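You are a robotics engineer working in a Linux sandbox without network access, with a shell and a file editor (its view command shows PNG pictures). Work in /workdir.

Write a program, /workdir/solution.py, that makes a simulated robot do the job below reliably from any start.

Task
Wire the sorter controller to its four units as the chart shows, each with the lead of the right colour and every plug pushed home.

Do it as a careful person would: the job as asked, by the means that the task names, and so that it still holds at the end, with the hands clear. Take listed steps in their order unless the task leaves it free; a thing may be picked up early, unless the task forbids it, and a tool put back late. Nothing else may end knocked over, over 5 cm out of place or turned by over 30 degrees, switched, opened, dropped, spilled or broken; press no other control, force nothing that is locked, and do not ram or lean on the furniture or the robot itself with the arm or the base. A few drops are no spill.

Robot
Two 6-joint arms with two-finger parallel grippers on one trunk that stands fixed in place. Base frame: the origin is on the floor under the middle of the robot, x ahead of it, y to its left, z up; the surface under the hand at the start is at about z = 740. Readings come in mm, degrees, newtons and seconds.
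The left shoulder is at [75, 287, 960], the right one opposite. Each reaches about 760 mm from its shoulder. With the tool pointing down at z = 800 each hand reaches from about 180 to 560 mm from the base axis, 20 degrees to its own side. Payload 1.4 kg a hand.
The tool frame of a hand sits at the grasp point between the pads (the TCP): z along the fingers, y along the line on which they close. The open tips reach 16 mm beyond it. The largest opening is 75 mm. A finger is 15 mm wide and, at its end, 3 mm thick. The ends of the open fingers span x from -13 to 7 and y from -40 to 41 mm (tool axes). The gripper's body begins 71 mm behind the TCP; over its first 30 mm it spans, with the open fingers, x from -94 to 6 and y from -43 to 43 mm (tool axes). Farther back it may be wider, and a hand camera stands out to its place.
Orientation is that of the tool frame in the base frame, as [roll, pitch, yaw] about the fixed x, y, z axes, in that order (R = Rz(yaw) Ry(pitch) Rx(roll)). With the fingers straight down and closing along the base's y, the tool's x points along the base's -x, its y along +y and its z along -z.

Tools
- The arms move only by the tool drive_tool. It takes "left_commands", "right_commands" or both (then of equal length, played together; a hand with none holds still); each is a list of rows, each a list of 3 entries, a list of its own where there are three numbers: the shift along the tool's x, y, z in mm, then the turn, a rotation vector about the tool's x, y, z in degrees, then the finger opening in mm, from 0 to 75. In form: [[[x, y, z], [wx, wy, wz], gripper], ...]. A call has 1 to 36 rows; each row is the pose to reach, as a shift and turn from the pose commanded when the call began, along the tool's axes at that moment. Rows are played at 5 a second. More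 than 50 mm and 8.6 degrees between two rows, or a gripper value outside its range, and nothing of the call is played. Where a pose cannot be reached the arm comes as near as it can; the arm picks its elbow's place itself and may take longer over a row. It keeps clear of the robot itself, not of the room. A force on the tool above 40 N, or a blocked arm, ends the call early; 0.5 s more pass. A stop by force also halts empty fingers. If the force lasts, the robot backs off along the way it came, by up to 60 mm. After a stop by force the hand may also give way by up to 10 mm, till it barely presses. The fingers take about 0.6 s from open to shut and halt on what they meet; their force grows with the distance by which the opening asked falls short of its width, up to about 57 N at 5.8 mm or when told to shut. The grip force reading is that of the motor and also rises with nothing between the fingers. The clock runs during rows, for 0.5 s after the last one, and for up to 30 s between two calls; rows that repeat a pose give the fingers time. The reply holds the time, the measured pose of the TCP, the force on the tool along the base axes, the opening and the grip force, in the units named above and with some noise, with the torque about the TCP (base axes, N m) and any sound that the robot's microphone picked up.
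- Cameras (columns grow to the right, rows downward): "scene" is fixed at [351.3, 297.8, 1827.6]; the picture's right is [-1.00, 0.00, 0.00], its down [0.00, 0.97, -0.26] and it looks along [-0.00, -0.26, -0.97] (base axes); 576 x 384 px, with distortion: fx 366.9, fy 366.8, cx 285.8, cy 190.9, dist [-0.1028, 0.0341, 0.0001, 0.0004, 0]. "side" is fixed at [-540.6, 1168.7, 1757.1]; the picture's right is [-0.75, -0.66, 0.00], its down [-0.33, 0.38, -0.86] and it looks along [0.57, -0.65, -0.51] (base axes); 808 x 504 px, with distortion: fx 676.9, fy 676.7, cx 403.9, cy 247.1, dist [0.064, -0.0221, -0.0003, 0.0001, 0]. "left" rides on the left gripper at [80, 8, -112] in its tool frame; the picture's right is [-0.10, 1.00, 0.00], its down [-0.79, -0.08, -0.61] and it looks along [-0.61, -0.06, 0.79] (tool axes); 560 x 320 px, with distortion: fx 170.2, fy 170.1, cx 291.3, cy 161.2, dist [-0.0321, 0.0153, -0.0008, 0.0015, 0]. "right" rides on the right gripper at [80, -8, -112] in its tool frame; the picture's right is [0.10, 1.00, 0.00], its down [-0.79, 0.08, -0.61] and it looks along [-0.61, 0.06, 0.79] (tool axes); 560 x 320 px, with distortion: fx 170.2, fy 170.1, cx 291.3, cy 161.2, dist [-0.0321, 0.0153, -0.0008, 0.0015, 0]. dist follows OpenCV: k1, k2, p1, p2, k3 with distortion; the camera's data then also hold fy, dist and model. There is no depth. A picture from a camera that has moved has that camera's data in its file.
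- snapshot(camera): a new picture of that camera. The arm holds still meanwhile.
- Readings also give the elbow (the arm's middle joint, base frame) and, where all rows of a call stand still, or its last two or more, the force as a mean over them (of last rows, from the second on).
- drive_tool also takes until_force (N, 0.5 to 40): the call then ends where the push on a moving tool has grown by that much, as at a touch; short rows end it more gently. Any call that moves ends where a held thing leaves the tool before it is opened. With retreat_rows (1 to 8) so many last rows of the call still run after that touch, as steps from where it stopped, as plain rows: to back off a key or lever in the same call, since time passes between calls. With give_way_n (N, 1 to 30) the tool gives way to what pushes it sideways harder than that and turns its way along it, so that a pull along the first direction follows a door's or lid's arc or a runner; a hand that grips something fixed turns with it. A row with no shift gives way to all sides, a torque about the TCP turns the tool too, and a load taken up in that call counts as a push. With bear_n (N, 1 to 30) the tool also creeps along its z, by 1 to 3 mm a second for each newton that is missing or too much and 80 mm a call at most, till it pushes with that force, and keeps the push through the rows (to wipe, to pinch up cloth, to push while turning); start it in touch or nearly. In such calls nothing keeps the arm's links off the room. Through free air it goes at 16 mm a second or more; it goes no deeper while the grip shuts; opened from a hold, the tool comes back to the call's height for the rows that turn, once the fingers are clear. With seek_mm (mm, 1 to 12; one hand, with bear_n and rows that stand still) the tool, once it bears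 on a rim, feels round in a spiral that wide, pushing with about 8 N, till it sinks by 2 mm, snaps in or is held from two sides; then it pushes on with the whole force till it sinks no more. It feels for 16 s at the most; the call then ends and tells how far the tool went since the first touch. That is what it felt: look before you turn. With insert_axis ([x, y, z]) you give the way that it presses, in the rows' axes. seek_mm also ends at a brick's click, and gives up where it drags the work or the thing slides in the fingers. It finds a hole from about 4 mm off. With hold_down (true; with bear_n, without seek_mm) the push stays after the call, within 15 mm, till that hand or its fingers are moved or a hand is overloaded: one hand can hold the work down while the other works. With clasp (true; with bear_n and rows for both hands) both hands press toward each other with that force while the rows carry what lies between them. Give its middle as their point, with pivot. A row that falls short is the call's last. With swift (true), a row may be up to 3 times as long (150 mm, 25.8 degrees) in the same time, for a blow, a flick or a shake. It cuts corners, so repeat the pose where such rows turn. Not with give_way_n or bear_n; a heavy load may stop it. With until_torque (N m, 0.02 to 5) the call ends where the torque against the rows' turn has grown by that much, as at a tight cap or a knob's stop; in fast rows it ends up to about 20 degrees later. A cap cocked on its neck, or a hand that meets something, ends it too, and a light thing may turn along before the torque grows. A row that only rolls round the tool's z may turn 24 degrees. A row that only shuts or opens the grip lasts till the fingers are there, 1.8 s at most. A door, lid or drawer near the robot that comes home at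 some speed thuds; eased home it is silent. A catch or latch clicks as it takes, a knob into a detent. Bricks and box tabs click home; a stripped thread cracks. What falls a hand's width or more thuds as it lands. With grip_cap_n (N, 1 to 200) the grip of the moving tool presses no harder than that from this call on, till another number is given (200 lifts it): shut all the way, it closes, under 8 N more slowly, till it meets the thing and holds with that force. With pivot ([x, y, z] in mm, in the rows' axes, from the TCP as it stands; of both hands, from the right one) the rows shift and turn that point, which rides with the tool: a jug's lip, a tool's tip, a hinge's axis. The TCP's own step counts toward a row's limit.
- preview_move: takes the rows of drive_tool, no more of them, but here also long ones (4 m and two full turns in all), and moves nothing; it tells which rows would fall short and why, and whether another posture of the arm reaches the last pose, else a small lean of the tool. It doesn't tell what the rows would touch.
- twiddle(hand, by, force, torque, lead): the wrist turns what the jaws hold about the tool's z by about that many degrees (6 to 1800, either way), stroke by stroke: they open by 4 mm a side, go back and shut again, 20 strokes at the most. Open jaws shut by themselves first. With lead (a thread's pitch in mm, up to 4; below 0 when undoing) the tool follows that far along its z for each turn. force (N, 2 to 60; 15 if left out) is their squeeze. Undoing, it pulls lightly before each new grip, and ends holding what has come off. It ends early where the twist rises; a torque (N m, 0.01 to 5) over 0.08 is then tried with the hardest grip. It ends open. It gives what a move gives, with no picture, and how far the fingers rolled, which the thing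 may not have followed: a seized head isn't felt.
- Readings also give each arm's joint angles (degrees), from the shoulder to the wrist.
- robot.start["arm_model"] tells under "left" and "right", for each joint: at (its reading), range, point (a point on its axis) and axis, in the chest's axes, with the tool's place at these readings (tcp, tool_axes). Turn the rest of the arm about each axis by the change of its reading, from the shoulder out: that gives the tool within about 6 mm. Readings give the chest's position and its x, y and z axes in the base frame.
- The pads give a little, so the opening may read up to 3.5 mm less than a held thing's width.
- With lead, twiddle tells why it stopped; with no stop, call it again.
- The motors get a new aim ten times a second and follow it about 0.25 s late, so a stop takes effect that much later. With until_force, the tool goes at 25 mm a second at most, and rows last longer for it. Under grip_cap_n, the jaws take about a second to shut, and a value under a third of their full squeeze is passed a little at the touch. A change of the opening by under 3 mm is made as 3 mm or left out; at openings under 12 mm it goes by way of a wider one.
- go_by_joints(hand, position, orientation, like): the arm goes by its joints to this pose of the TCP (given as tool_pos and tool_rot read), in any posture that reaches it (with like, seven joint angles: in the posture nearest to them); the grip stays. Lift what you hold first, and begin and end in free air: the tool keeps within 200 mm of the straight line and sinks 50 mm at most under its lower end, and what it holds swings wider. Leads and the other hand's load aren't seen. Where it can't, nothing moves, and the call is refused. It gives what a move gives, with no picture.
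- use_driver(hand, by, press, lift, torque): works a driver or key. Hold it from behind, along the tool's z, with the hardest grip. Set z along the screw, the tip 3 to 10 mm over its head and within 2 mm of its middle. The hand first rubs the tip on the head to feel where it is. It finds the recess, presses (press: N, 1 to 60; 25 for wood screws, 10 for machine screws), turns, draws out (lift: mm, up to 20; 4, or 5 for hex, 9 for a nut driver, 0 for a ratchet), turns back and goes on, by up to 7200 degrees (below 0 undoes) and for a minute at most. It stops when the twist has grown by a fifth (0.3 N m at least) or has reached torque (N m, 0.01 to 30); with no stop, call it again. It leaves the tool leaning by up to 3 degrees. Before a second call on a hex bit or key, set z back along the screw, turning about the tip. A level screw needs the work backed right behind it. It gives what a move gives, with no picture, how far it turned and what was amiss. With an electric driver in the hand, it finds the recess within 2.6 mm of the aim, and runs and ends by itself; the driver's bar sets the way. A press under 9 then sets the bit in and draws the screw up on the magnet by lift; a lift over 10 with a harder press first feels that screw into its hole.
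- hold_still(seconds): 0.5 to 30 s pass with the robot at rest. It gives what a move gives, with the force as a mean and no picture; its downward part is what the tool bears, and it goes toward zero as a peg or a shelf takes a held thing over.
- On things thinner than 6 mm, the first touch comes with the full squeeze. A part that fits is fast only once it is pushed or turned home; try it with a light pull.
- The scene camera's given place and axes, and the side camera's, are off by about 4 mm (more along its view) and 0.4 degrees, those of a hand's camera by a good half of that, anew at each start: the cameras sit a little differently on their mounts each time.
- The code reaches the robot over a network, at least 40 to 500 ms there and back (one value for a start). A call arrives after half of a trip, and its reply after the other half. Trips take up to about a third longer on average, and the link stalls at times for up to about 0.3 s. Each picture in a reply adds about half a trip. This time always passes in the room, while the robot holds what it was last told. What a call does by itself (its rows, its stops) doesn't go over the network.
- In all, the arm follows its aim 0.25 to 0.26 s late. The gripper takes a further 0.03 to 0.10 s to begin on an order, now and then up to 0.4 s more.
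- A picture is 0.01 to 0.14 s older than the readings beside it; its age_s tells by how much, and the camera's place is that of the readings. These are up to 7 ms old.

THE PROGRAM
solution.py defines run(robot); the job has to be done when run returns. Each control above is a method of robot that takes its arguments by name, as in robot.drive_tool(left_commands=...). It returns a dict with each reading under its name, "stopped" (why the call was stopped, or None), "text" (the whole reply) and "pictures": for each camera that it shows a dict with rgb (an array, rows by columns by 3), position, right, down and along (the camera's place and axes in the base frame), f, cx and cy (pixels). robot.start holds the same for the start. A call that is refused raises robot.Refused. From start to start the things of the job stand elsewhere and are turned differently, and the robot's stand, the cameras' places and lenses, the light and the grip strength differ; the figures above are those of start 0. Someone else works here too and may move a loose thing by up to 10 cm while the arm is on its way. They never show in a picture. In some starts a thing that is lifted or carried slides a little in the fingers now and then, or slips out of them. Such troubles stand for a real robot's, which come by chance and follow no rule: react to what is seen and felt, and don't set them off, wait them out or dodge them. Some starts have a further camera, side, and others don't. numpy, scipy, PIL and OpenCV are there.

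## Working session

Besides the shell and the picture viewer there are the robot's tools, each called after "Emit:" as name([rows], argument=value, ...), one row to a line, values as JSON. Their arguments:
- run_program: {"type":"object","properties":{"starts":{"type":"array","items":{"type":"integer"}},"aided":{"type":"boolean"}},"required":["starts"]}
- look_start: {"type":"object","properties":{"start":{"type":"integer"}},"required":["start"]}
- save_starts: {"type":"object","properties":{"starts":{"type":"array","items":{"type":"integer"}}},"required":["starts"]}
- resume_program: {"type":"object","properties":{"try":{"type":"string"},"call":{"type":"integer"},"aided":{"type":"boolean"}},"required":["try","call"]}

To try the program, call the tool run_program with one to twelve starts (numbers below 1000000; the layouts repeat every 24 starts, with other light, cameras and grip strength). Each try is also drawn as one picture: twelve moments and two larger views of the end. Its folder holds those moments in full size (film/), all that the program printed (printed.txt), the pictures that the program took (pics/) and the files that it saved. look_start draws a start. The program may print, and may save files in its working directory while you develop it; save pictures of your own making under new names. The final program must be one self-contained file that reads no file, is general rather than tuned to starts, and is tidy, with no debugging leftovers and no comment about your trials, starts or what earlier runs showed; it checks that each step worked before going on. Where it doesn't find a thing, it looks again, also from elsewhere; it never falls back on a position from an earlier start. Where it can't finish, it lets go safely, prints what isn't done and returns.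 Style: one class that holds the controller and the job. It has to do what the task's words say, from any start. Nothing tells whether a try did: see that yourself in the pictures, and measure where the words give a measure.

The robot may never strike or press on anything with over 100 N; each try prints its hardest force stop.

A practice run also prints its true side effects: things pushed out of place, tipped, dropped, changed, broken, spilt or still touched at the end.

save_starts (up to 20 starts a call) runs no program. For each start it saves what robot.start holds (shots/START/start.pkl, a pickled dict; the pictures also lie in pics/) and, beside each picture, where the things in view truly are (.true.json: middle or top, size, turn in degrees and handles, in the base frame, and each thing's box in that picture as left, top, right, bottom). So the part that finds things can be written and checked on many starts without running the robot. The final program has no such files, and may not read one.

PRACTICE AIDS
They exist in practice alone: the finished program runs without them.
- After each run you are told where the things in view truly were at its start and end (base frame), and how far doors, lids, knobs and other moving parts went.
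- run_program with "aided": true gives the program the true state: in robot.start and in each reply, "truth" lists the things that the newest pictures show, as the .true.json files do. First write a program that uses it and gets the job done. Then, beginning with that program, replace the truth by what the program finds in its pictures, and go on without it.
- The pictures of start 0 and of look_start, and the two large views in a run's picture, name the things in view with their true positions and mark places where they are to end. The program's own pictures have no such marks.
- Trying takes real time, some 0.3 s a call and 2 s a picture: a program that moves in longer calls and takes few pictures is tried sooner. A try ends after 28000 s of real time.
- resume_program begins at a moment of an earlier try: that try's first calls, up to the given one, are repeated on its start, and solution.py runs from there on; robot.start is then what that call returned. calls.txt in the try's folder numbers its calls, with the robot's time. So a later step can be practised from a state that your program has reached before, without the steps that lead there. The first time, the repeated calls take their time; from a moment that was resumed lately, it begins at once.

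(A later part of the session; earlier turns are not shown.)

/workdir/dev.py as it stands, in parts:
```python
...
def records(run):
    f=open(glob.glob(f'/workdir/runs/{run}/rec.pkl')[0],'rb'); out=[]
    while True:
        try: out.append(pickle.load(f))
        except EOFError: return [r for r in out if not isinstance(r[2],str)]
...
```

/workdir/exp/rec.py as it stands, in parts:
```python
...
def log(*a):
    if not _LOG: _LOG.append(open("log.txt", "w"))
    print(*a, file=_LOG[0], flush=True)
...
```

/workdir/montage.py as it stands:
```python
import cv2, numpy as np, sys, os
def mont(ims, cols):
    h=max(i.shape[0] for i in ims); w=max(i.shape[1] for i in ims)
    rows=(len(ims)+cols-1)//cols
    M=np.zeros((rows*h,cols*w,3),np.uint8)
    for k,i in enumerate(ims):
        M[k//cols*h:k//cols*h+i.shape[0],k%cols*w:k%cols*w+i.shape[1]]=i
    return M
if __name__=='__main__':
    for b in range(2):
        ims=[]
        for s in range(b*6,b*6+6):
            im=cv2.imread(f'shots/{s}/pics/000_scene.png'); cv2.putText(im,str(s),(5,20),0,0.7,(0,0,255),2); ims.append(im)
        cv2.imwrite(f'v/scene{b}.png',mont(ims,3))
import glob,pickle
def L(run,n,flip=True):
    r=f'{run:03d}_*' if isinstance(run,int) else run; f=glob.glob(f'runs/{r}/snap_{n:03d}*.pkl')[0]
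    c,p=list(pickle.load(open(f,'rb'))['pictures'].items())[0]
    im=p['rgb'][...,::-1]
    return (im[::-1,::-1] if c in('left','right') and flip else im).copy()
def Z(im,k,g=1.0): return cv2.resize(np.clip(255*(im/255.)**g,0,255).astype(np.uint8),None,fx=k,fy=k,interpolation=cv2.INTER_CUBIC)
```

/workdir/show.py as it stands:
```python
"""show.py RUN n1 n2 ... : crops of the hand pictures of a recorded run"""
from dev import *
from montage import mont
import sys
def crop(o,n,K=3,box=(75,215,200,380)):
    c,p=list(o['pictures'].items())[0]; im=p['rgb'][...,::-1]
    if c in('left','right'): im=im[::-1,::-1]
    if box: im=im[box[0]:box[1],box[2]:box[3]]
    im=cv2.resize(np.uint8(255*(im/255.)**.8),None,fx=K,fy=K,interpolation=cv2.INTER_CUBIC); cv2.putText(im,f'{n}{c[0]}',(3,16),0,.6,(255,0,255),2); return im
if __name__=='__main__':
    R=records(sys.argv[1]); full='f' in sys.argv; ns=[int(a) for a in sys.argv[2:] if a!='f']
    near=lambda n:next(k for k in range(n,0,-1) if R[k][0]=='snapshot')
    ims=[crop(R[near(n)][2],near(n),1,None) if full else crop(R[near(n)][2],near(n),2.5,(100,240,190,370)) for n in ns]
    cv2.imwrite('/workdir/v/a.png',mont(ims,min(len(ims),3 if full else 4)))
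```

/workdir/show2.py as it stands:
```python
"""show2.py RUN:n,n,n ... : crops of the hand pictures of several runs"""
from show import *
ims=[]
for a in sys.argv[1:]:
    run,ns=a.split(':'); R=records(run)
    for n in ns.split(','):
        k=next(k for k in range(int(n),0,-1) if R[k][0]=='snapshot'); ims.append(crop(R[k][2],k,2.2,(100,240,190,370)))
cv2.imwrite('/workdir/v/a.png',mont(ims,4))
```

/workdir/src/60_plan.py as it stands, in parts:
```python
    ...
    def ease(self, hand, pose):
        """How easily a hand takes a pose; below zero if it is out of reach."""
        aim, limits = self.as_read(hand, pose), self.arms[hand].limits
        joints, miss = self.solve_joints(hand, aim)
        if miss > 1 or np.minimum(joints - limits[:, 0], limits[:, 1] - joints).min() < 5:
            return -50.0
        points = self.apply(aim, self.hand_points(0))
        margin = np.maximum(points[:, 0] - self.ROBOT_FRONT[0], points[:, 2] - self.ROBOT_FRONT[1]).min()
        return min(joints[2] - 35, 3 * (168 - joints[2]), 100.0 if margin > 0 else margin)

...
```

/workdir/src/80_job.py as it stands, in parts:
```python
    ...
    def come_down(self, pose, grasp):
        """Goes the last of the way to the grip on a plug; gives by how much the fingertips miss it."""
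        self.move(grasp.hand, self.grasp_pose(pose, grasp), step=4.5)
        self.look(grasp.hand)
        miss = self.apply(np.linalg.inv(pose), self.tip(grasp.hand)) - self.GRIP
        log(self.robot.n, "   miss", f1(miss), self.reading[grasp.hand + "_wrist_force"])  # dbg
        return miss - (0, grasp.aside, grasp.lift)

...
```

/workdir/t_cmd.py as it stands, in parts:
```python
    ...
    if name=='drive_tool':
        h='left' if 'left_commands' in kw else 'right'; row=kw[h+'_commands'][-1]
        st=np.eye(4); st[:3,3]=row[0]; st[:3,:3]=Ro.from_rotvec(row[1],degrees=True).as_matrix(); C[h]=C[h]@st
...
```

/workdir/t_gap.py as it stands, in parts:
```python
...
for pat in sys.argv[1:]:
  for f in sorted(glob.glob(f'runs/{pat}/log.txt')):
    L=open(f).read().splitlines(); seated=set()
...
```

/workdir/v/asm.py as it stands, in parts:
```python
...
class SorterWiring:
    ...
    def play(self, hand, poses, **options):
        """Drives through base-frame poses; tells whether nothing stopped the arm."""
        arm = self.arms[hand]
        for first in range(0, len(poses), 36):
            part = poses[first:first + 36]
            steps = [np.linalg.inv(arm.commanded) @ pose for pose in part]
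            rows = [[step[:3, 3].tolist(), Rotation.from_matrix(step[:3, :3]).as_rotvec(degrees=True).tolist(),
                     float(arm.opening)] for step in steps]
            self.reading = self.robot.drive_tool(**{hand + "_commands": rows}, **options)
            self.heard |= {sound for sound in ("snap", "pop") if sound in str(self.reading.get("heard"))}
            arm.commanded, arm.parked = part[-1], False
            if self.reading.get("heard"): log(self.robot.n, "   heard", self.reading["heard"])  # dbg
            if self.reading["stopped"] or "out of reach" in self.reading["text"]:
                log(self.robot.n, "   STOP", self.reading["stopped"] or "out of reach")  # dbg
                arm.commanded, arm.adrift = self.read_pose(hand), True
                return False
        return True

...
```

View /workdir/v/a.png

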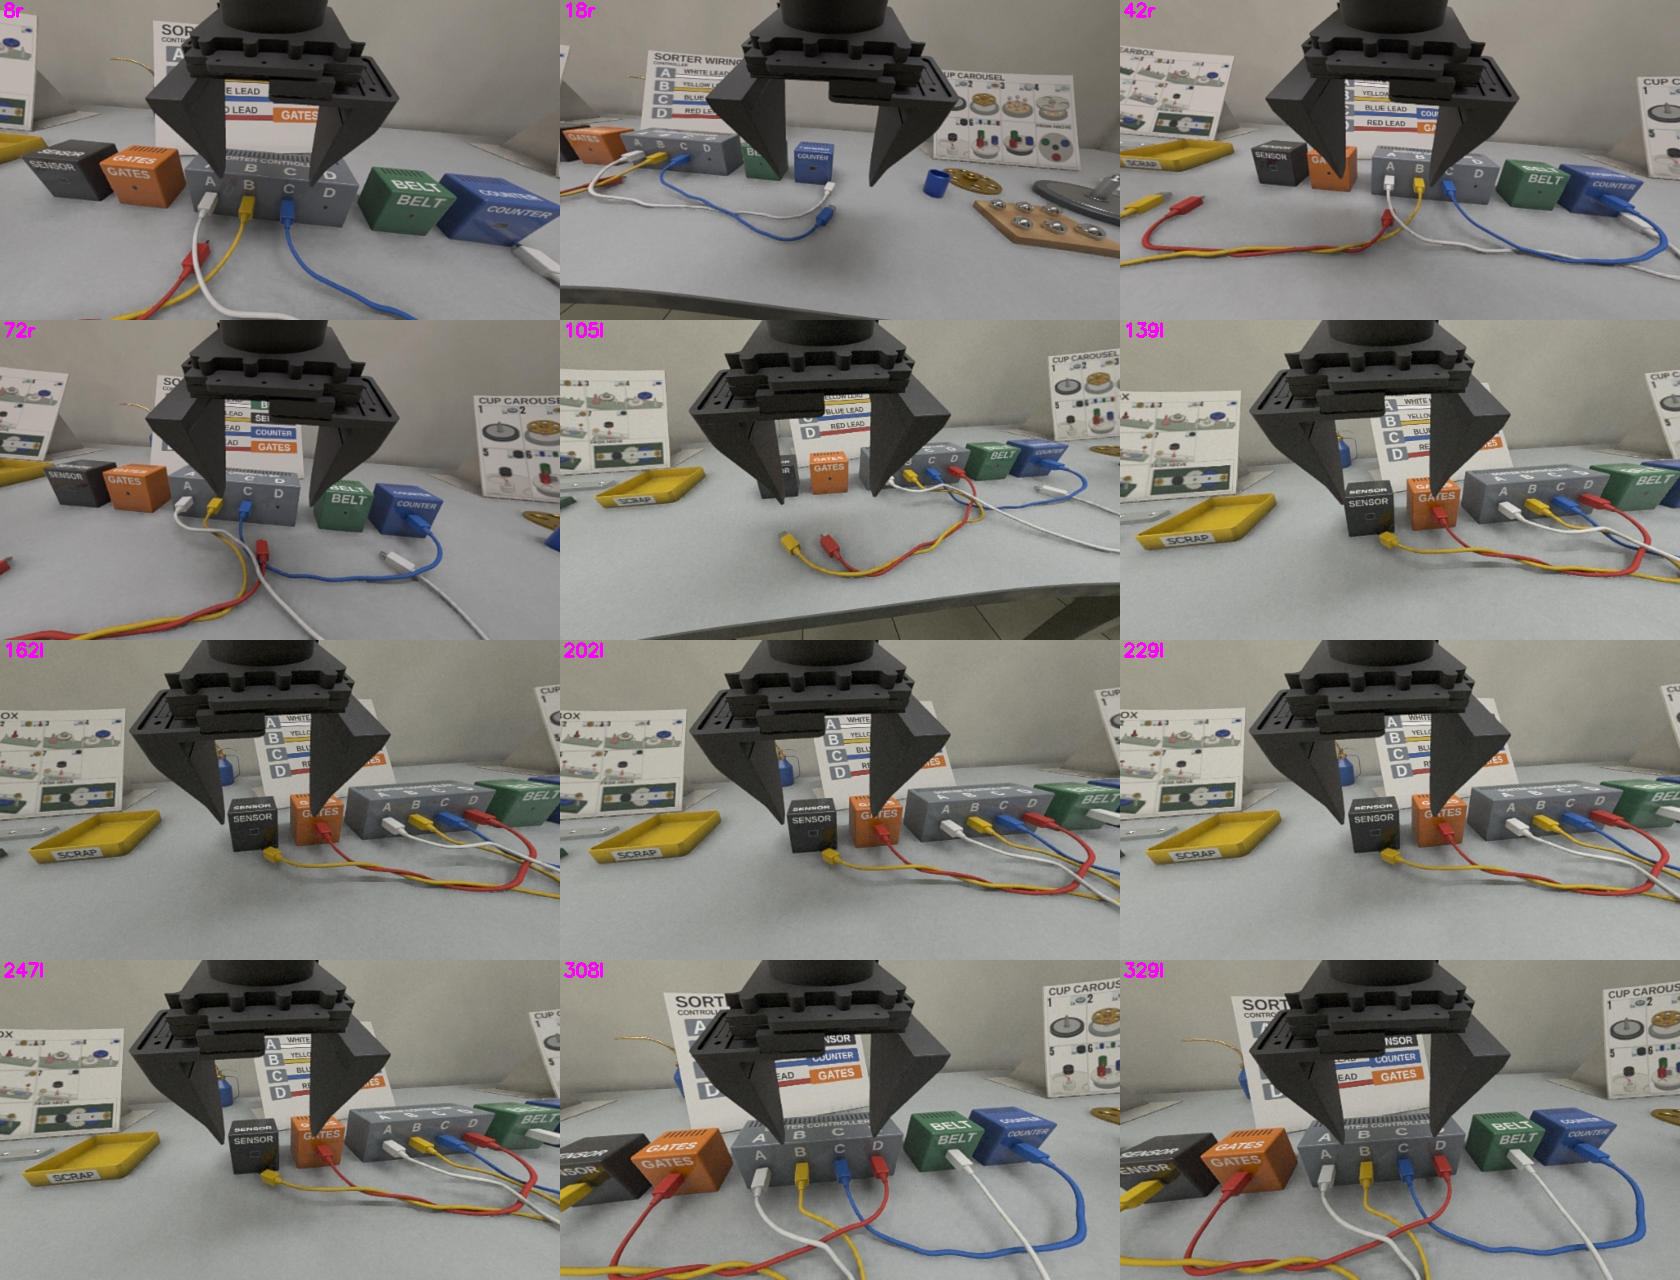

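```bash
cd /workdir && awk '$1>=84 && $1<=125' runs/040_start30/log.txt | cut -c1-190; python3 t_truth.py 040_start30 yr 60 416 | cut -c1-2500; python3 show.py 040_start30 84 96 98 100 103 108 113 122 157 170 250 262 f
```

```text
84 view left [-172.9 216.8 111.9] 0.85 w2.0(-128,-354,-34,0) w1.9(-21,82,4,0) y*2.2(-97,283,34,0) b2.1(-84,-331,-24,0) r*2.2(-139,215,55,0)
84 == connect GATES 379.9
84 pick {'hand': 'left', 'tilt': 38, 'slant': 1, 'opening': 34, 'aside': 0, 'lift': 0, 'roll': 0, 'crossed': np.False_} 0.00
87    follow 0.85 [-137.8 216.6 7.1][52.5 0.7 -0.9]0.91 [-137.3 217.1 6.8][52.2 1.2 0.2]0.91 2.12
89    follow 0.79 [-137.2 216.8 7.0][50.9 -0.5 -0.6]0.78 [-136.9 217.3 6.8][51.0 -1.1 0.4]0.87 1.92
91    miss [-0.0 2.2 1.7] [-1.6, -2.5, 4.4]
92    shut 15.2 50.3
93    grip [0.2 0.0 0.9] [0.2 -0.6 -0.1] 0.86 tip [-21.8 2.5 -6.2] row 0.85
93    suits [9.4 31.6 83.5]
94    STOP stopped in row 2 (left hand): the force on the tool passed its limit at 40 N (the readings are from after the stop); the commanded pose is now the measured one
95    grip [0.1 -0.0 0.0] [-0.2 -1.0 0.1] 0.92 tip [-21.7 2.5 -6.6] row 0.91
95    suits [10.2 31.2 84.7]
96    trim [-1.7 1.3 -1.5]
99    feel 0 [-1.9 -0.9 -1.5] [12.1 12.1 10.2]
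102    grip [-0.0 -0.2 -2.3] [0.3 -3.0 0.0] 0.62 tip [-21.5 2.8 -5.4] row 0.72
102    suits [12.1 32.4 88.1]
106 view left [-173.8 282.2 112.3] 0.87 w2.0(-128,-354,-34,0) w1.9(-21,82,4,0) y*2.0(25,242,8,0) b2.1(-84,-331,-24,0) r2.2(-38,187,0,0)
108 view left [-59.5 243.8 115.7] 0.86 w*1.8(-16,72,10,0) w2.0(-128,-354,-34,0) y*2.1(25,244,13,0) b2.1(-84,-331,-24,0) r*2.0(-37,185,-7,0)
108 == connect SENSOR 417.0
108 haul left 3 [-32.4 221.7 51.4 1.0] 0 40 0 28
111    aim [-4.1 0.8 5.0] 0.99 5.5
117    pinch 3.5 [-34.0 223.0 1.3] [-2.8, -0.6, 2.5]
118    pinched {'white': 0.0, 'yellow': 0.35, 'blue': 0.0, 'red': 0.0}
123 view left [-131.6 249.0 114.9] 0.85 w*1.7(-35,88,26,0) w2.0(-128,-354,-34,0) y*2.2(-37,267,13,0) b2.1(-84,-331,-24,0) r*2.1(-91,219,36,0)
92 y(-87,276,7|30,0) r(-140,217,8|49,-1) ; 94 y(-83,272,7|25,0) ; 96 y(48,243,7|18,-16) r(-19,188,36|-2,-1) ; 98 y(42,243,8|18,-19) r(-12,158,9|-35,-18) ; 99 y(55,243,7|8,-21) r(-9,156,9|-52,-24) ; 100 y(23,241,7|20,-14) r(-39,170,10|-21,-13) ; 103 y(26,244,7|12,0) r(-39,186,8|-8,-4) ; 117 y(28,245,7|9,0) r(-35,181,8|-13,-4) ; 119 y(-46,235,9|-94,1) r(-95,232,9|40,-15) ; 120 y(-37,260,8|8,0) r(-91,218,7|31,-4) ; 121 y(-41,267,9|15,0) r(-93,219,7|33,-4) ; 165 y(-51,257,8|-128,0) r(-93,221,7|34,-4) ; 167 y(-58,298,32|137,-1) r(-76,249,9|40,-16) ; 169 y(-37,293,38|168,0) r(-59,246,8|30,-17) ; 171 y(-30,288,39|-180,0) ; 172 y(-27,292,41|-164,1) r(-48,244,9|27,-21) ; 173 y(-13,281,42|-29,0) r(-49,243,8|27,-19) ; 174 y(-27,293,37|177,0) ; 175 y(-13,283,44|-15,0) ; 176 y(-27,294,33|166,0) r(-47,243,8|28,-17) ; 177 y(-55,284,33|-119,0) r(-72,247,9|38,-16) ; 179 y(-34,298,38|124,-1) r(-57,243,8|29,-19) ; 181 y(-25,299,38|122,-1) r(-48,242,8|27,-19) ; 182 y(-27,300,40|152,-1) r(-44,244,9|25,-22) ; 183 y(-16,294,41|56,-1) r(-46,243,8|26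,-20) ; 184 y(-26,299,36|147,-1) r(-44,243,8|26,-19) ; 185 y(-16,293,42|60,-1) r(-49,241,8|26,-18) ; 186 y(-26,300,34|144,-1) r(-45,243,8|27,-18) ; 187 y(-54,299,32|109,-1) r(-69,245,8|36,-17) ; 188 y(-43,328,24|118,-1) r(-53,250,8|35,-8) ; 190 y(-42,328,9|123,-1) ; 191 y(-28,332,8|43,0) ; 200 r(-54,248,7|37,-5) ; 202 y(-25,333,9|55,-7) r(-52,243,7|33,-5) ; 204 y(-30,337,8|105,-1) r(-50,240,7|30,-5) ; 208 y(-27,337,8|92,-7) ; 210 y(-29,306,8|35,0) r(-79,229,7|32,-2) ; 212 y(-28,305,8|26,0) r(-79,231,7|40,-1) ; 214 y(-28,305,8|31,0) r(-84,239,7|43,-1) ; 216 y(-27,305,8|28,0) ; 220 y(-27,305,8|25,0) ; 256 y(-25,299,8|-26,0) ; 259 y(-13,304,10|14,0) r(-84,236,7|42,-1) ; 261 y(-7,301,10|75,-3) r(-46,188,33|-1,22) ; 263 y(-7,300,8|48,-2) r(-18,186,43|0,19) ; 265 y(-9,300,8|55,-2) r(-10,185,45|0,19) ; 266 y(-9,296,8|20,-2) r(-10,191,45|-1,20) ; 267 y(-9,291,8|22,-2) r(-10,185,47|1,20) ; 268 r(-9,194,40|-1,19) ; 269 r(-9,184,49|1,19) ; 270 r(-9,192,40|-1,19) ; 271 y(-22,293,10|69,-14) r(-45,190,38|0,20) ; 273 y(-10,286,8|14,-2) r(-20,185,43|0,18) ; 275 y(-9,288,8|20,-2) r(-11,185,45|0,19) ; 276 y(-9,288,8|24,-1) r(-9,194,45|0,19) ; 277 r(-9,184,48|1,19) ; 278 r(-9,192,43|-1,19) ; 279 r(-9,185,50|1,19) ; 280 r(-9,190,40|-1,19) r(-1,-75,38|0,0) ; 281 y(-21,290,10|65,-13) r(-43,191,39|1,19) ; 282 y(-35,291,8|80,-4) r(-30,186,30|0,19) ; 284 y(-43,290,11|97,-10) r(-28,186,19|0,19) ; 285 y(-35,292,9|85,-4) r(-31,187,19|-10,5) ; 300 y(-30,292,9|83,-
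```

View /workdir/v/a.png

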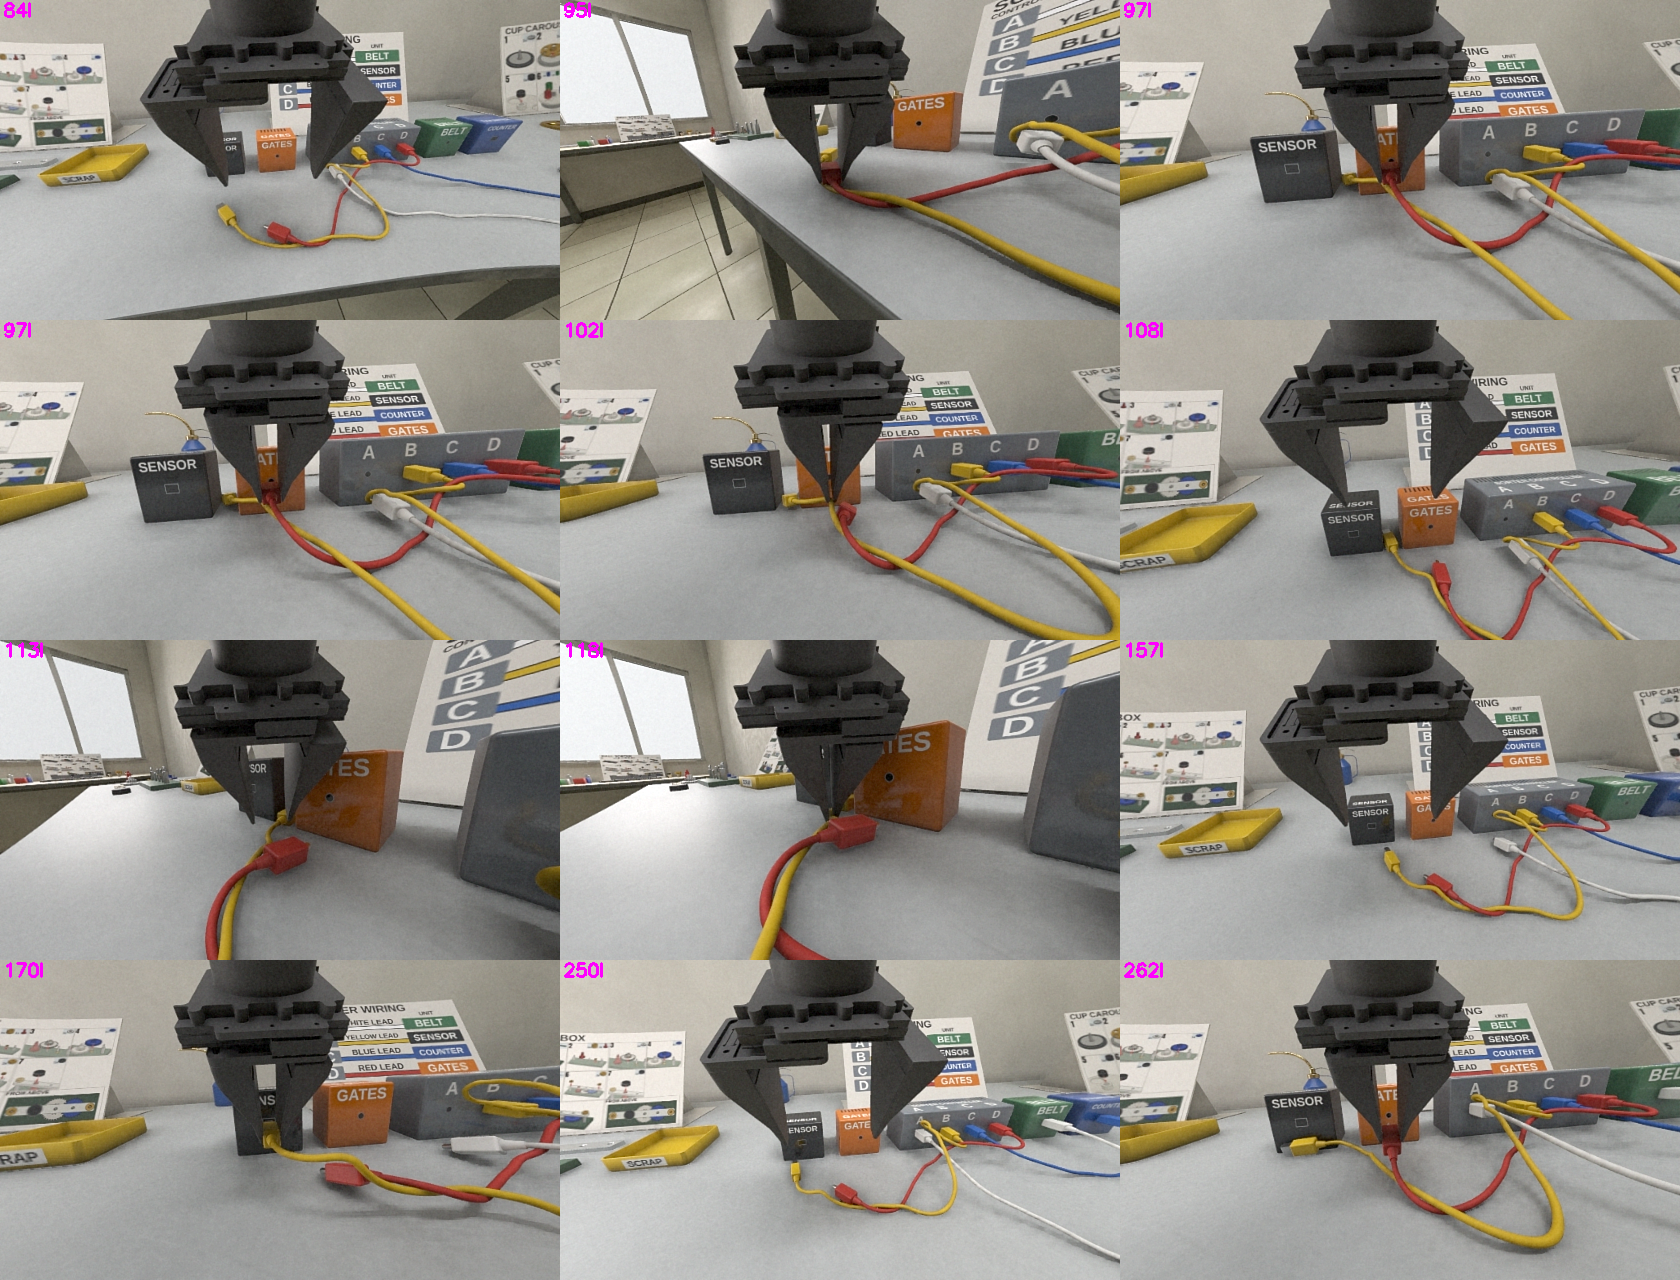

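```bash
cd /workdir && cat > t_stops.py <<'EOF'
import glob,sys,re
from dev import *
for pat in sys.argv[1:]:
  for f in sorted(glob.glob(f'runs/{pat}/log.txt')):
    L=open(f).read().splitlines(); R=None
    for i,l in enumerate(L):
        if 'STOP' in l and 'out of reach' not in l:
            R=R or records(f.split('/')[1]); n=int(l.split()[0]); name,kw,o=R[n]; h='left' if 'left_commands' in kw else 'right'; rows=kw[h+'_commands']
            print(f.split('/')[1],n,'|',' '.join(L[i-1].split()[1:6])[:38],'|',re.sub(r'stopped in |\(.*?\)|the force on the tool passed its limit at|; the comm.*','',l.split('STOP')[1])[:50],'of',len(rows),'F',R[n-1][2].get(h+'_wrist_force'),o[h+'_wrist_force'],'|',' '.join(L[i+1].split()[1:5])[:30])
EOF
python3 t_stops.py '02[5-9]*' '03*' '04*'
```

```text
025_start24 186 | heard snap |  row 7 :  40 N  of 14 F [0.0, -0.2, -4.2] [1.7, 0.8, -2.1] | push 27 0 [16.1
025_start29 238 | pinched {'white': 0.0, 'yellow': 0.0, |  row 3 : the held thing left the tool of 13 F None [-0.4, -0.1, -2.1] | view right [-133.0 -139.6
025_start33 156 | miss [-1.3 1.9 -0.1] [0.6, |  row 1 :  40 N  of 3 F None [-1.0, -0.9, 0.7] | shut 14.8 57.6
025_start44 86 | miss [4.5 -2.0 4.5] [1.5, |  row 3 : the held thing left the tool of 3 F None [-0.1, -0.4, 2.0] | shut 0.0 41.7
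026_start29 19 | haul right 23 [-16.1 -244.4 |  row 1 :  40 N  of 3 F [-5.1, -0.4, 6.7] [0.1, -0.4, 0.1] | pinch 0.0 [-15.9 -244.9
031_start39 204 | follow 0.77 [-105.6 419.9 6.8][12.9 |  row 7 :  40 N  of 7 F None [-1.3, -0.5, 1.6] | miss [-0.8 1.8 2.2]
031_start46 215 | miss [3.4 0.4 2.6] [-0.2, |  row 2 :  40 N  of 3 F None [0.2, -0.1, 0.9] | shut 15.3 50.7
038_start30 254 | push 22 0 [8.2 0.7 |  row 10 :  40 N  of 14 F [-7.0, 0.5, 2.8] [-0.9, -1.9, -0.9] | push 27 0 [6.7
038_start30 256 | push 16 0 [8.5 1.2 |  row 10 : the arm was blocked of 15 F [-11.3, 1.7, 6.3] [-3.0, -0.4, 1.0] | push 31 0 [5.3
038_start32 175 | follow 0.79 [-95.3 -280.0 7.3][3.5 |  row 7 :  40 N  of 8 F None [0.2, 0.1, -0.5] | miss [-2.4 -1.5 5.3]
038_start49 42 | miss [-0.2 0.0 2.5] [-4.5, |  row 1 :  40 N  of 3 F [-3.5, 3.0, 5.1] [-1.2, 0.0, -0.8] | shut 15.0 55.9
038_start55 306 | suits [6.1 33.9 75.9] |  row 6 : the held thing left the tool of 8 F None [-2.2, 2.5, 1.4] | view right [-172.1 -407.9
038_start55 325 | miss [-7.4 -0.6 -1.0] [-14.9, |  row 1 :  40 N  of 3 F [-10.9, 2.2, 21.7] [-0.1, -0.7, 0.3] | shut 15.1 57.2
039_start30 31 | miss [2.0 -0.4 3.2] [-1.6, |  row 1 :  40 N  of 3 F None [0.3, -1.0, 0.5] | shut 14.8 50.1
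040_start30 94 | suits [9.4 31.6 83.5] |  row 2 :  40 N  of 21 F None [-1.1, -1.3, 2.5] | grip [0.1 -0.0 0.0]
042_start34 156 | suits [7.2 35.4 94.2] |  row 11 : the held thing left the tool of 21 F None [3.6, 0.8, -1.1] | view left [-101.9 271.6
```

```bash
cd /workdir && python3 t_truth.py 040_start30 y 288 416 | cut -c1-2500; python3 - <<'EOF'
from dev import *
R=records('040_start30')
print([t for t in R[170][2]['truth'] if 'yellow plug' in t['name']])
EOF
awk '$1>=308 && $1<=346' runs/040_start30/log.txt | cut -c1-150; python3 show2.py 040_start30:166,168,170,298,318,320,322,400
```

```text
300 y(-30,292,9|83,-4) ; 302 y(-29,349,33|86,44) ; 304 y(-28,348,28|87,44) ; 305 y(-29,375,20|78,20) ; 306 y(-50,386,11|85,10) ; 316 y(-47,385,12|81,10) ; 318 y(-40,291,35|-1,10) ; 320 y(-17,291,42|0,15) ; 322 y(-13,289,39|-1,14) ; 323 y(-13,292,40|-2,15) ; 324 y(-13,283,43|0,15) ; 325 y(-13,291,39|-2,15) ; 326 y(-13,287,45|1,15) ; 328 y(-11,291,37|-2,15) ; 329 y(-38,291,36|0,15) ; 331 y(-18,290,42|0,14) ; 333 y(-12,289,39|0,13) ; 334 y(-13,291,39|-1,14) ; 335 y(-13,289,42|1,14) ; 336 y(-13,287,40|0,13) ; 337 y(-13,291,40|-1,14) ; 338 y(-13,285,45|1,14) ; 339 y(-11,290,37|-2,14) ; 340 y(-38,291,38|0,14) ; 341 y(-27,338,29|0,14) ; 343 y(-24,338,14|0,14) ; 344 y(-24,354,7|44,1) ; 345 y(-27,356,7|52,1) ; 353 y(-28,359,11|55,8) ; 358 y(-27,362,11|60,8) ; 360 y(-28,360,8|55,3) ; 381 y(-33,364,8|60,3) ; 382 y(-55,373,8|85,3) ; 384 y(-86,337,7|32,0) ; 385 y(-128,363,7|81,0) ; 396 y(-125,363,7|79,-1) ; 398 y(-41,295,31|1,-1) ; 400 y(-20,289,35|0,0) ; 402 y(-12,290,38|0,1) ; 404 y(-1,290,38|0,2) ; 
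[{'name': 'yellow plug', 'centre': [503.0, 346.0, 778.0], 'size': [16.0, 14.0, 41.0], 'yaw': 78.0, 'tilt': 90, 'foot_top_z': [769.0, 786.0]}, {'name': 'yellow plug', 'centre': [525.0, 80.0, 778.0], 'size': [16.0, 14.0, 41.0], 'yaw': -89.0, 'tilt': 91, 'foot_top_z': [770.0, 785.0]}]
308 view left [-109.8 341.2 112.5] 0.83 y*2.2(-45,385,75,1) r*2.0(-90,245,50,0)
308 == connect SENSOR 801.3
308 pick {'hand': 'left', 'tilt': 38, 'slant': 1, 'opening': 34, 'aside': 0, 'lift': 0, 'roll': 0, 'crossed': np.False_} 0.00
311    follow 0.50 [-46.5 385.9 6.8][76.3 1.5 -0.4]0.50 [-47.2 396.9 7.0][83.2 1.0 -0.1]0.69 2.07
313    follow 0.48 [-49.6 386.4 7.0][83.3 1.4 -1.1]0.69 [-47.9 399.2 7.3][82.7 -0.5 -0.5]0.54 1.96
315    miss [1.1 -0.5 1.9] [-0.2, -1.4, 2.3]
316    shut 15.2 49.6
317    grip [0.1 0.1 0.8] [-0.1 -0.8 0.0] 0.68 tip [-21.6 2.7 -5.8] row 0.53
317    suits [9.2 32.0 84.1]
319    grip [0.2 0.1 0.6] [0.0 -4.4 0.0] 0.84 tip [-21.2 2.6 -8.1] row 0.72
319    suits [12.3 29.7 89.3]
320    trim [-0.1 0.5 0.3]
323    feel 0 [-2.4 -0.6 -3.3] [-2.7 5.0 -1.2]
324    feel 2.5 [-2.7 5.0 -1.2] [-2.4 -6.9 2.0]
325    feel -2.5 [-2.4 -6.9 2.0] [-2.2 4.4 -2.8]
326    feel 5 [-2.2 4.4 -2.8] [-2.2 -3.6 4.3]
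327    push 22 0 [-2.3 -2.7 3.4] set()
328    feel -5 [-2.3 -2.7 3.4] [-1.3 4.2 -4.0]
330    grip [0.2 0.0 0.0] [-0.0 1.2 -0.0] 0.74 tip [-21.5 2.1 -7.7] row 0.75
330    suits [11.5 30.1 88.0]
331    trim [-0.5 1.0 -0.0]
334    feel 0 [-1.9 0.0 -3.5] [-1.6 4.7 -1.9]
335    feel 2.5 [-1.6 4.7 -1.9] [-1.7 -2.0 0.8]
336    push 22 0 [-2.2 -1.6 -1.6] set()
337    feel -2.5 [-2.2 -1.6 -1.6] [-1.9 4.9 -1.9]
338    feel 5 [-1.9 4.9 -1.9] [-1.6 -5.8 4.4]
339    feel -5 [-1.6 -5.8 4.4] [-0.2 4.0 -4.2]
340 put down [-28.0 340.0 8.6] 42
```

View /workdir/v/a.png

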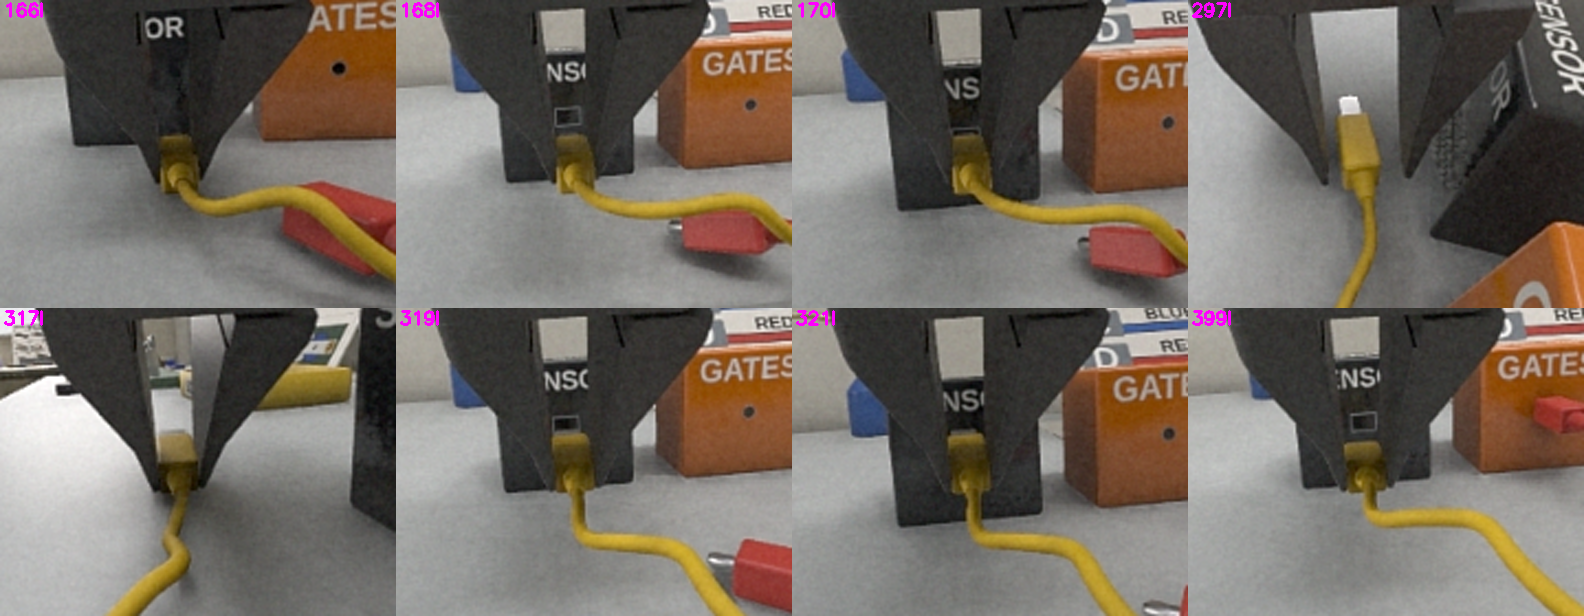

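```bash
cd /workdir && grep -H "shut 1[23]\.\|shut 14\.[0-3]" runs/*/log.txt | cut -c1-80; ls runs | wc -l; cat t_inhand.py | head -30; python3 sm.py '02[5-9]*' '03*' | grep "f f f f f" | cut -c1-120
```

```text
runs/025_start27/log.txt:348    shut 13.1 51.4
runs/040_start30/log.txt:165    shut 13.3 49.6
runs/040_start30/log.txt:300    shut 13.3 50.1
119
from dev import *
from t_truth import plugs,row_of
from montage import mont
from show import crop
import sys
m=load(); S=m.SorterWiring
def notes(run):
    f=open(f'runs/{run}/notes.pkl','rb'); out=[]
    while True:
        try: out.append(pickle.load(f))
        except EOFError: return out
if __name__=='__main__':
  ims=[]
  for run in sys.argv[1:]:
    R=records(run); row=row_of(run)
    for n,tag,P in notes(run):
        if tag=='grip' and P[2,3]>20:
            c,f,a,p=min(plugs(R[n][2],row),key=lambda x:np.linalg.norm(x[1]-P[:3,3]))
            print(run,n,c,m.f1(P[:3,3]-f),m.f1(S.angles(P)[:2]),a,p)
            im=crop(R[n][2],n,4,(125,195,235,315)); cv2.putText(im,f'p{p}',(3,40),0,.6,(255,0,255),2); ims.append(im)
  cv2.imwrite('v/a.png',mont(ims[:24],6)); cv2.imwrite('v/b.png',mont(ims[24:48],6))
 92 D: l[38,1,34,0,-12]X w14.9 f f f f f f f f f f put[-28,-75 HEARD(pop) seatA,3.3,0.19,-1.00 
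 70 A: lX SWEEP w15.0 pitch11 f f f f f f f f p22 f f p22 put[-28,75 114C ok, 
 62 A: lX w14.9 f f f f f f f f f f put[-28,75 
 141 A: l[38,1,30,0,-12] SWEEP- w14.6 pitch-8 f f f f f pitch-7 f f f f f put[-28,75 185GATES ok, 208SENSOR ok, 
 232 A: l w14.6 pitch-5 f f f f f f f f p22 f f p22 put[-28,75 272COUNTER ok, 
```

```bash
cd /workdir && awk '$1>=9 && $1<=96' runs/041_start55/log.txt | cut -c1-200; python3 - <<'EOF'
from dev import *
R=records('041_start55')
for n in (58,60,62,63): 
    if R[n][0]=='drive_tool': print(n,R[n][2]['text'][:330].replace('\n',' '), R[n][2]['right_joint angles'])
EOF
python3 t_truth.py 041_start55 w 0 100
```

```text
10 view right [-53.6 -42.7 114.0] 0.85 w1.5(-61,-23,-9,0) y2.1(15,385,-1,0) b*2.0(-45,-106,15,0) b1.9(32,-386,9,0) r1.3(29,-42,0,0)
12 view right [-43.7 -44.7 115.8] 0.86 w1.5(-61,-23,-9,0) y2.1(15,385,-1,0) b2.0(-45,-106,15,0) b1.9(32,-386,9,0)
14 view right [-63.0 -0.4 113.3] 0.86 w*1.6(-61,-23,-9,0) y2.1(15,385,-1,0) b*2.0(-45,-106,15,0) b1.9(32,-386,9,0)
16 view right [-65.1 -129.3 113.3] 0.90 w1.3(-61,-23,-9,0) y2.1(15,385,-1,0) b*2.2(-45,-105,15,0) b1.9(32,-386,9,0)
19 view left [-64.5 129.9 111.9] 0.91 w*1.7(-61,-24,-9,0) y2.1(15,385,-1,0) b2.2(-45,-105,15,0) b1.9(32,-386,9,0)
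21 view left [-174.3 -0.8 112.2] 0.92 w1.4(-61,-24,-9,0) y2.1(15,385,-1,0) b2.2(-45,-105,15,0) b1.9(32,-386,9,0) r*1.8(-113,244,44,0)
23 view left [-174.8 244.2 113.4] 0.91 w1.4(-61,-24,-9,0) y2.1(15,385,-1,0) b2.2(-45,-105,15,0) b1.9(32,-386,9,0) r*2.2(-113,243,44,0)
26 view right [-64.5 -261.2 113.6] 0.90 w1.4(-61,-24,-9,0) y2.1(15,385,-1,0) b*2.1(-45,-104,16,0) b*2.0(32,-385,13,0) r2.2(-113,243,44,0)
28 view right [-172.9 -261.0 113.3] 0.89 w*1.9(-127,-408,-9,0) w1.4(-61,-24,-9,0) y2.1(15,385,-1,0) b*2.0(-44,-104,18,0) b2.0(32,-385,13,0) r2.2(-113,243,44,0)
30 view right [-174.1 -410.0 110.6] 0.91 w*1.7(-129,-408,-14,0) w1.4(-61,-24,-9,0) y2.1(15,385,-1,0) b2.0(32,-385,13,0) b2.0(-44,-104,18,0) r2.2(-113,243,44,0)
30 == connect BELT 176.0
30 pick {'hand': 'right', 'tilt': 31, 'slant': 0, 'opening': 34, 'aside': 0, 'lift': 0, 'roll': 0, 'crossed': np.False_} 0.00
33    follow 0.95 [-127.5 -407.2 7.2][-10.4 -0.1 -0.1]0.89
35    follow 0.91 [-127.5 -408.0 7.2][-9.7 -1.1 0.3]0.69
37    miss [-0.4 -0.3 0.2] [0.0, 0.5, 3.0]
38    shut 15.1 56.5
39    grip [-0.2 -0.1 0.4] [-0.1 -1.2 0.0] 0.63 tip [-23.1 1.0 -7.0] row 0.76
39    suits [5.3 30.8 84.0]
41    grip [-0.3 0.0 0.8] [-0.0 1.2 0.0] 0.67 tip [-22.9 0.4 -7.3] row 0.88
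41    suits [4.3 30.5 82.6]
42    trim [0.3 0.7 0.7]
45    feel 0 [1.4 -1.3 -0.6] [2.8 3.5 0.9]
46    heard snap
46    push 22 0 [10.9 1.0 0.9] {'snap'}
51    seat BELT -0.2 0.89 1.00 row 0.88
54 view left [-145.0 -23.1 110.1] 0.91 w*1.7(-82,4,131,0) y2.1(15,385,-1,0) b*2.2(-45,-106,14,0) b1.9(32,-385,14,0) r2.2(-113,243,44,0)
54 == connect A 218.6
54 pick {'hand': 'right', 'tilt': 12, 'slant': 0, 'opening': 34, 'aside': 0, 'lift': 0, 'roll': 0, 'crossed': np.False_} 0.00
59    follow 0.76 [-83.1 1.3 6.9][131.1 0.3 -0.4]0.28 [-64.3 -30.1 16.4][-58.2 20.2 -1.2]0.60 1.60
60    STOP out of reach
61    follow 0.41 [-64.5 -27.5 15.8][-57.7 19.2 -1.6]0.42
62    STOP out of reach
63    miss [17.2 8.3 35.1] [-3.3, -2.9, 0.4]
64    sweep 5.7
65    STOP out of reach
66    STOP out of reach
67    miss [13.3 7.2 35.9] [-3.6, -3.2, 0.3]
68    STOP out of reach
69    miss [11.9 9.0 36.7] [0.9, 0.6, 0.5]
70    STOP out of reach
71    miss [9.9 8.0 37.3] [-0.1, 0.2, 1.0]
73    STOP out of reach
74    miss [8.1 7.0 37.0] [-1.1, -2.4, 1.4]
75    STOP out of reach
76    miss [5.6 7.4 36.1] [1.2, 0.7, -0.1]
77    STOP out of reach
78    miss [4.9 5.6 35.8] [0.1, 0.2, 0.0]
84 view left [-152.0 -31.4 112.3] 0.93 w*1.6(-82,3,139,0) y2.1(15,385,-1,0) b*2.2(-44,-106,14,0) b1.9(32,-385,14,0) r2.2(-113,243,44,0)
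84 == connect A 268.5
84 pick {'hand': 'right', 'tilt': 12, 'slant': 0, 'opening': 34, 'aside': 0, 'lift': 0, 'roll': 0, 'crossed': np.False_} 0.07
89    follow 0.80 [-82.5 2.1 6.9][138.5 0.0 -0.2]0.29
92 view right [-167.6 2.8 111.6] 0.89 w*1.4(-51,-52,-79,0) y2.1(15,385,-1,0) b*2.1(-45,-107,12,0) b1.9(32,-385,14,0) r*1.9(-114,244,45,0)
95 view left [-133.1 -50.7 112.0] 0.93 w*1.7(-70,-23,-79,0) y2.1(15,385,-1,0) b*2.1(-45,-106,15,0) b1.9(32,-385,14,0) r1.9(-114,244,45,0)
95 == connect A 298.4
95 pick {'hand': 'left', 'tilt': 38, 'slant': 1, 'opening': 34, 'aside': 0, 'lift': 0, 'roll': 12, 'crossed': np.False_} 0.00
58 t: 232.0 left_tool_pos: [335.8, 473.3, 969.0] left_tool_rot: [178.0, 21.0, -179.1] left_wrist_force: [-2.1, -0.4, -0.7] left_wrist_torque: [0.04, 0.01, 0.02] left_width: 75.1 left_grasp_force: 0.0 left_joint angles: [-33.0, 2.4, 0.0, 104.5, 54.0, 80.8, -30.1] left_elbow: [86.1, 317.0, 1224.0] right_tool_pos: [416.9, -2.2, 801.3] [40.7, 50.5, 0.0, 72.0, 57.3, 77.4, -91.6]
60 t: 236.7 left_tool_pos: [336.0, 473.4, 969.2] left_tool_rot: [178.0, 21.0, -179.1] left_wrist_force: [-1.5, -0.8, -1.0] left_wrist_torque: [0.02, 0.04, 0.05] left_width: 75.1 left_grasp_force: 0.1 left_joint angles: [-33.0, 2.4, 0.0, 104.5, 54.0, 80.7, -30.1] left_elbow: [86.1, 317.0, 1224.0] right_tool_pos: [414.8, -2.9, 798.7] [40.7, 52.3, 0.0, 69.2, 64.7, 78.8, -117.4]
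62 t: 239.2 left_tool_pos: [336.1, 473.5, 969.3] left_tool_rot: [178.0, 21.0, -179.1] left_wrist_force: [-0.5, -1.0, -1.0] left_wrist_torque: [-0.02, 0.03, 0.02] left_width: 75.1 left_grasp_force: 0.1 left_joint angles: [-33.0, 2.4, 0.0, 104.5, 54.1, 80.7, -30.1] left_elbow: [86.1, 317.0, 1224.0] right_tool_pos: [414.8, -3.0, 798.2 [40.8, 52.8, 0.0, 68.4, 65.4, 79.0, -117.4]
0 w(-62,-23,7|-10,0) w(-128,-408,7|-10,0) ; 40 w(-66,-24,7|-63,0) w(-43,-183,32|1,1) ; 41 w(-66,-24,7|-63,0) w(-43,-183,32|1,1) ; 42 w(-67,-23,7|-65,0) w(-17,-184,39|0,0) ; 43 w(-67,-23,7|-65,0) w(-17,-184,39|0,0) ; 44 w(-67,-23,7|-65,0) w(-9,-187,37|0,0) ; 45 w(-67,-23,7|-65,0) w(-8,-185,38|-1,0) ; 46 w(-68,-22,7|-67,0) w(0,-185,38|0,0) ; 47 w(-68,-22,7|-67,0) w(0,-185,38|0,0) ; 48 w(-68,-22,7|-67,0) w(0,-185,38|0,0) ; 49 w(-68,-22,7|-67,0) w(0,-185,38|0,0) ; 50 w(-68,-22,7|-67,0) w(0,-185,38|0,0) ; 51 w(-68,-22,7|-67,0) w(0,-185,38|0,0) ; 52 w(-68,-22,7|-67,0) w(0,-185,38|0,0) ; 53 w(-68,-22,7|-67,0) w(0,-185,38|0,0) ; 54 w(-68,-22,7|-67,0) w(0,-185,38|0,0) ; 55 w(-68,-22,7|-67,0) w(0,-185,38|0,0) ; 56 w(-68,-22,7|-67,0) w(0,-185,38|0,0) ; 57 w(-68,-22,7|-67,0) w(0,-185,38|0,0) ; 58 w(-68,-22,7|-67,0) w(0,-185,38|0,0) ; 59 w(-68,-22,7|-67,0) w(0,-185,38|0,0) ; 60 w(-68,-22,7|-67,0) w(0,-185,38|0,0) ; 61 w(-68,-22,7|-67,0) w(0,-185,38|0,0) ; 62 w(-68,-22,7|-67,0) w(0,-185,38|0,0) ; 63 w(-68,-22,7|-67,0) w(0,-185,38|0,0) ; 64 w(-68,-22,7|-67,0) w(0,-185,38|0,0) ; 65 w(-68,-22,7|-67,0) w(0,-185,38|0,0) ; 66 w(-68,-22,7|-67,0) w(0,-185,38|0,0) ; 67 w(-68,-22,7|-67,0) w(0,-185,38|0,0) ; 68 w(-68,-22,7|-67,0) w(0,-185,38|0,0) ; 69 w(-68,-22,7|-67,0) w(0,-185,38|0,0) ; 70 w(-68,-22,7|-67,0) w(0,-185,38|0,0) ; 71 w(-68,-22,7|-67,0) w(0,-185,38|0,0) ; 72 w(-68,-22,7|-67,0) w(0,-185,38|0,0) ; 73 w(-68,-22,7|-67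,0) w(0,-185,38|0,0) ; 74 w(-68,-22,7|-67,0) w(0,-185,38|0,0) ; 75 w(-68,-22,7|-67,0) w(0,-185,38|0,0) ; 76 w(-68,-22,7|-67,0) w(0,-185,38|0,0) ; 77 w(-68,-22,7|-67,0) w(0,-185,38|0,0) ; 78 w(-68,-22,7|-67,0) w(0,-185,38|0,0) ; 79 w(-68,-22,7|-67,0) w(0,-185,38|0,0) ; 80 w(-68,-22,7|-67,0) w(0,-185,38|0,0) ; 81 w(-68,-22,7|-67,0) w(0,-185,38|0,0) ; 82 w(-68,-22,7|-67,0) w(0,-185,38|0,0) ; 83 w(-68,-22,7|-67,0) w(0,-185,38|0,0) ; 84 w(-68,-22,7|-67,0) w(0,-185,38|0,0) ; 85 w(-68,-22,7|-67,0) w(0,-185,38|0,0) ; 86 w(-68,-22,7|-67,0) w(0,-185,38|0,0) ; 87 w(-68,-22,7|-67,0) w(0,-185,38|0,0) ; 88 w(-68,-22,7|-67,0) w(0,-185,38|0,0) ; 89 w(-68,-22,7|-67,0) w(0,-185,38|0,0) ; 90 w(-68,-22,7|-67,0) w(0,-185,38|0,0) ; 91 w(-68,-22,7|-67,0) w(0,-185,38|0,0) ; 92 w(-68,-22,7|-67,0) w(0,-185,38|0,0) ; 93 w(-68,-22,7|-67,0) w(0,-185,38|0,0) ; 94 w(-68,-22,7|-67,0) w(0,-185,38|0,0) ; 95 w(-68,-22,7|-67,0) w(0,-185,38|0,0) ; 96 w(-68,-22,7|-67,0) w(0,-185,38|0,0) ; 97 w(-68,-22,7|-67,0) w(0,-185,38|0,0) ; 98 w(-68,-22,7|-67,0) w(0,-185,38|0,0) ; 99 w(-68,-22,7|-67,0) w(0,-185,38|0,0) ; 100 w(-68,-22,7|-67,0) w(0,-185,38|0,0) ; 
```

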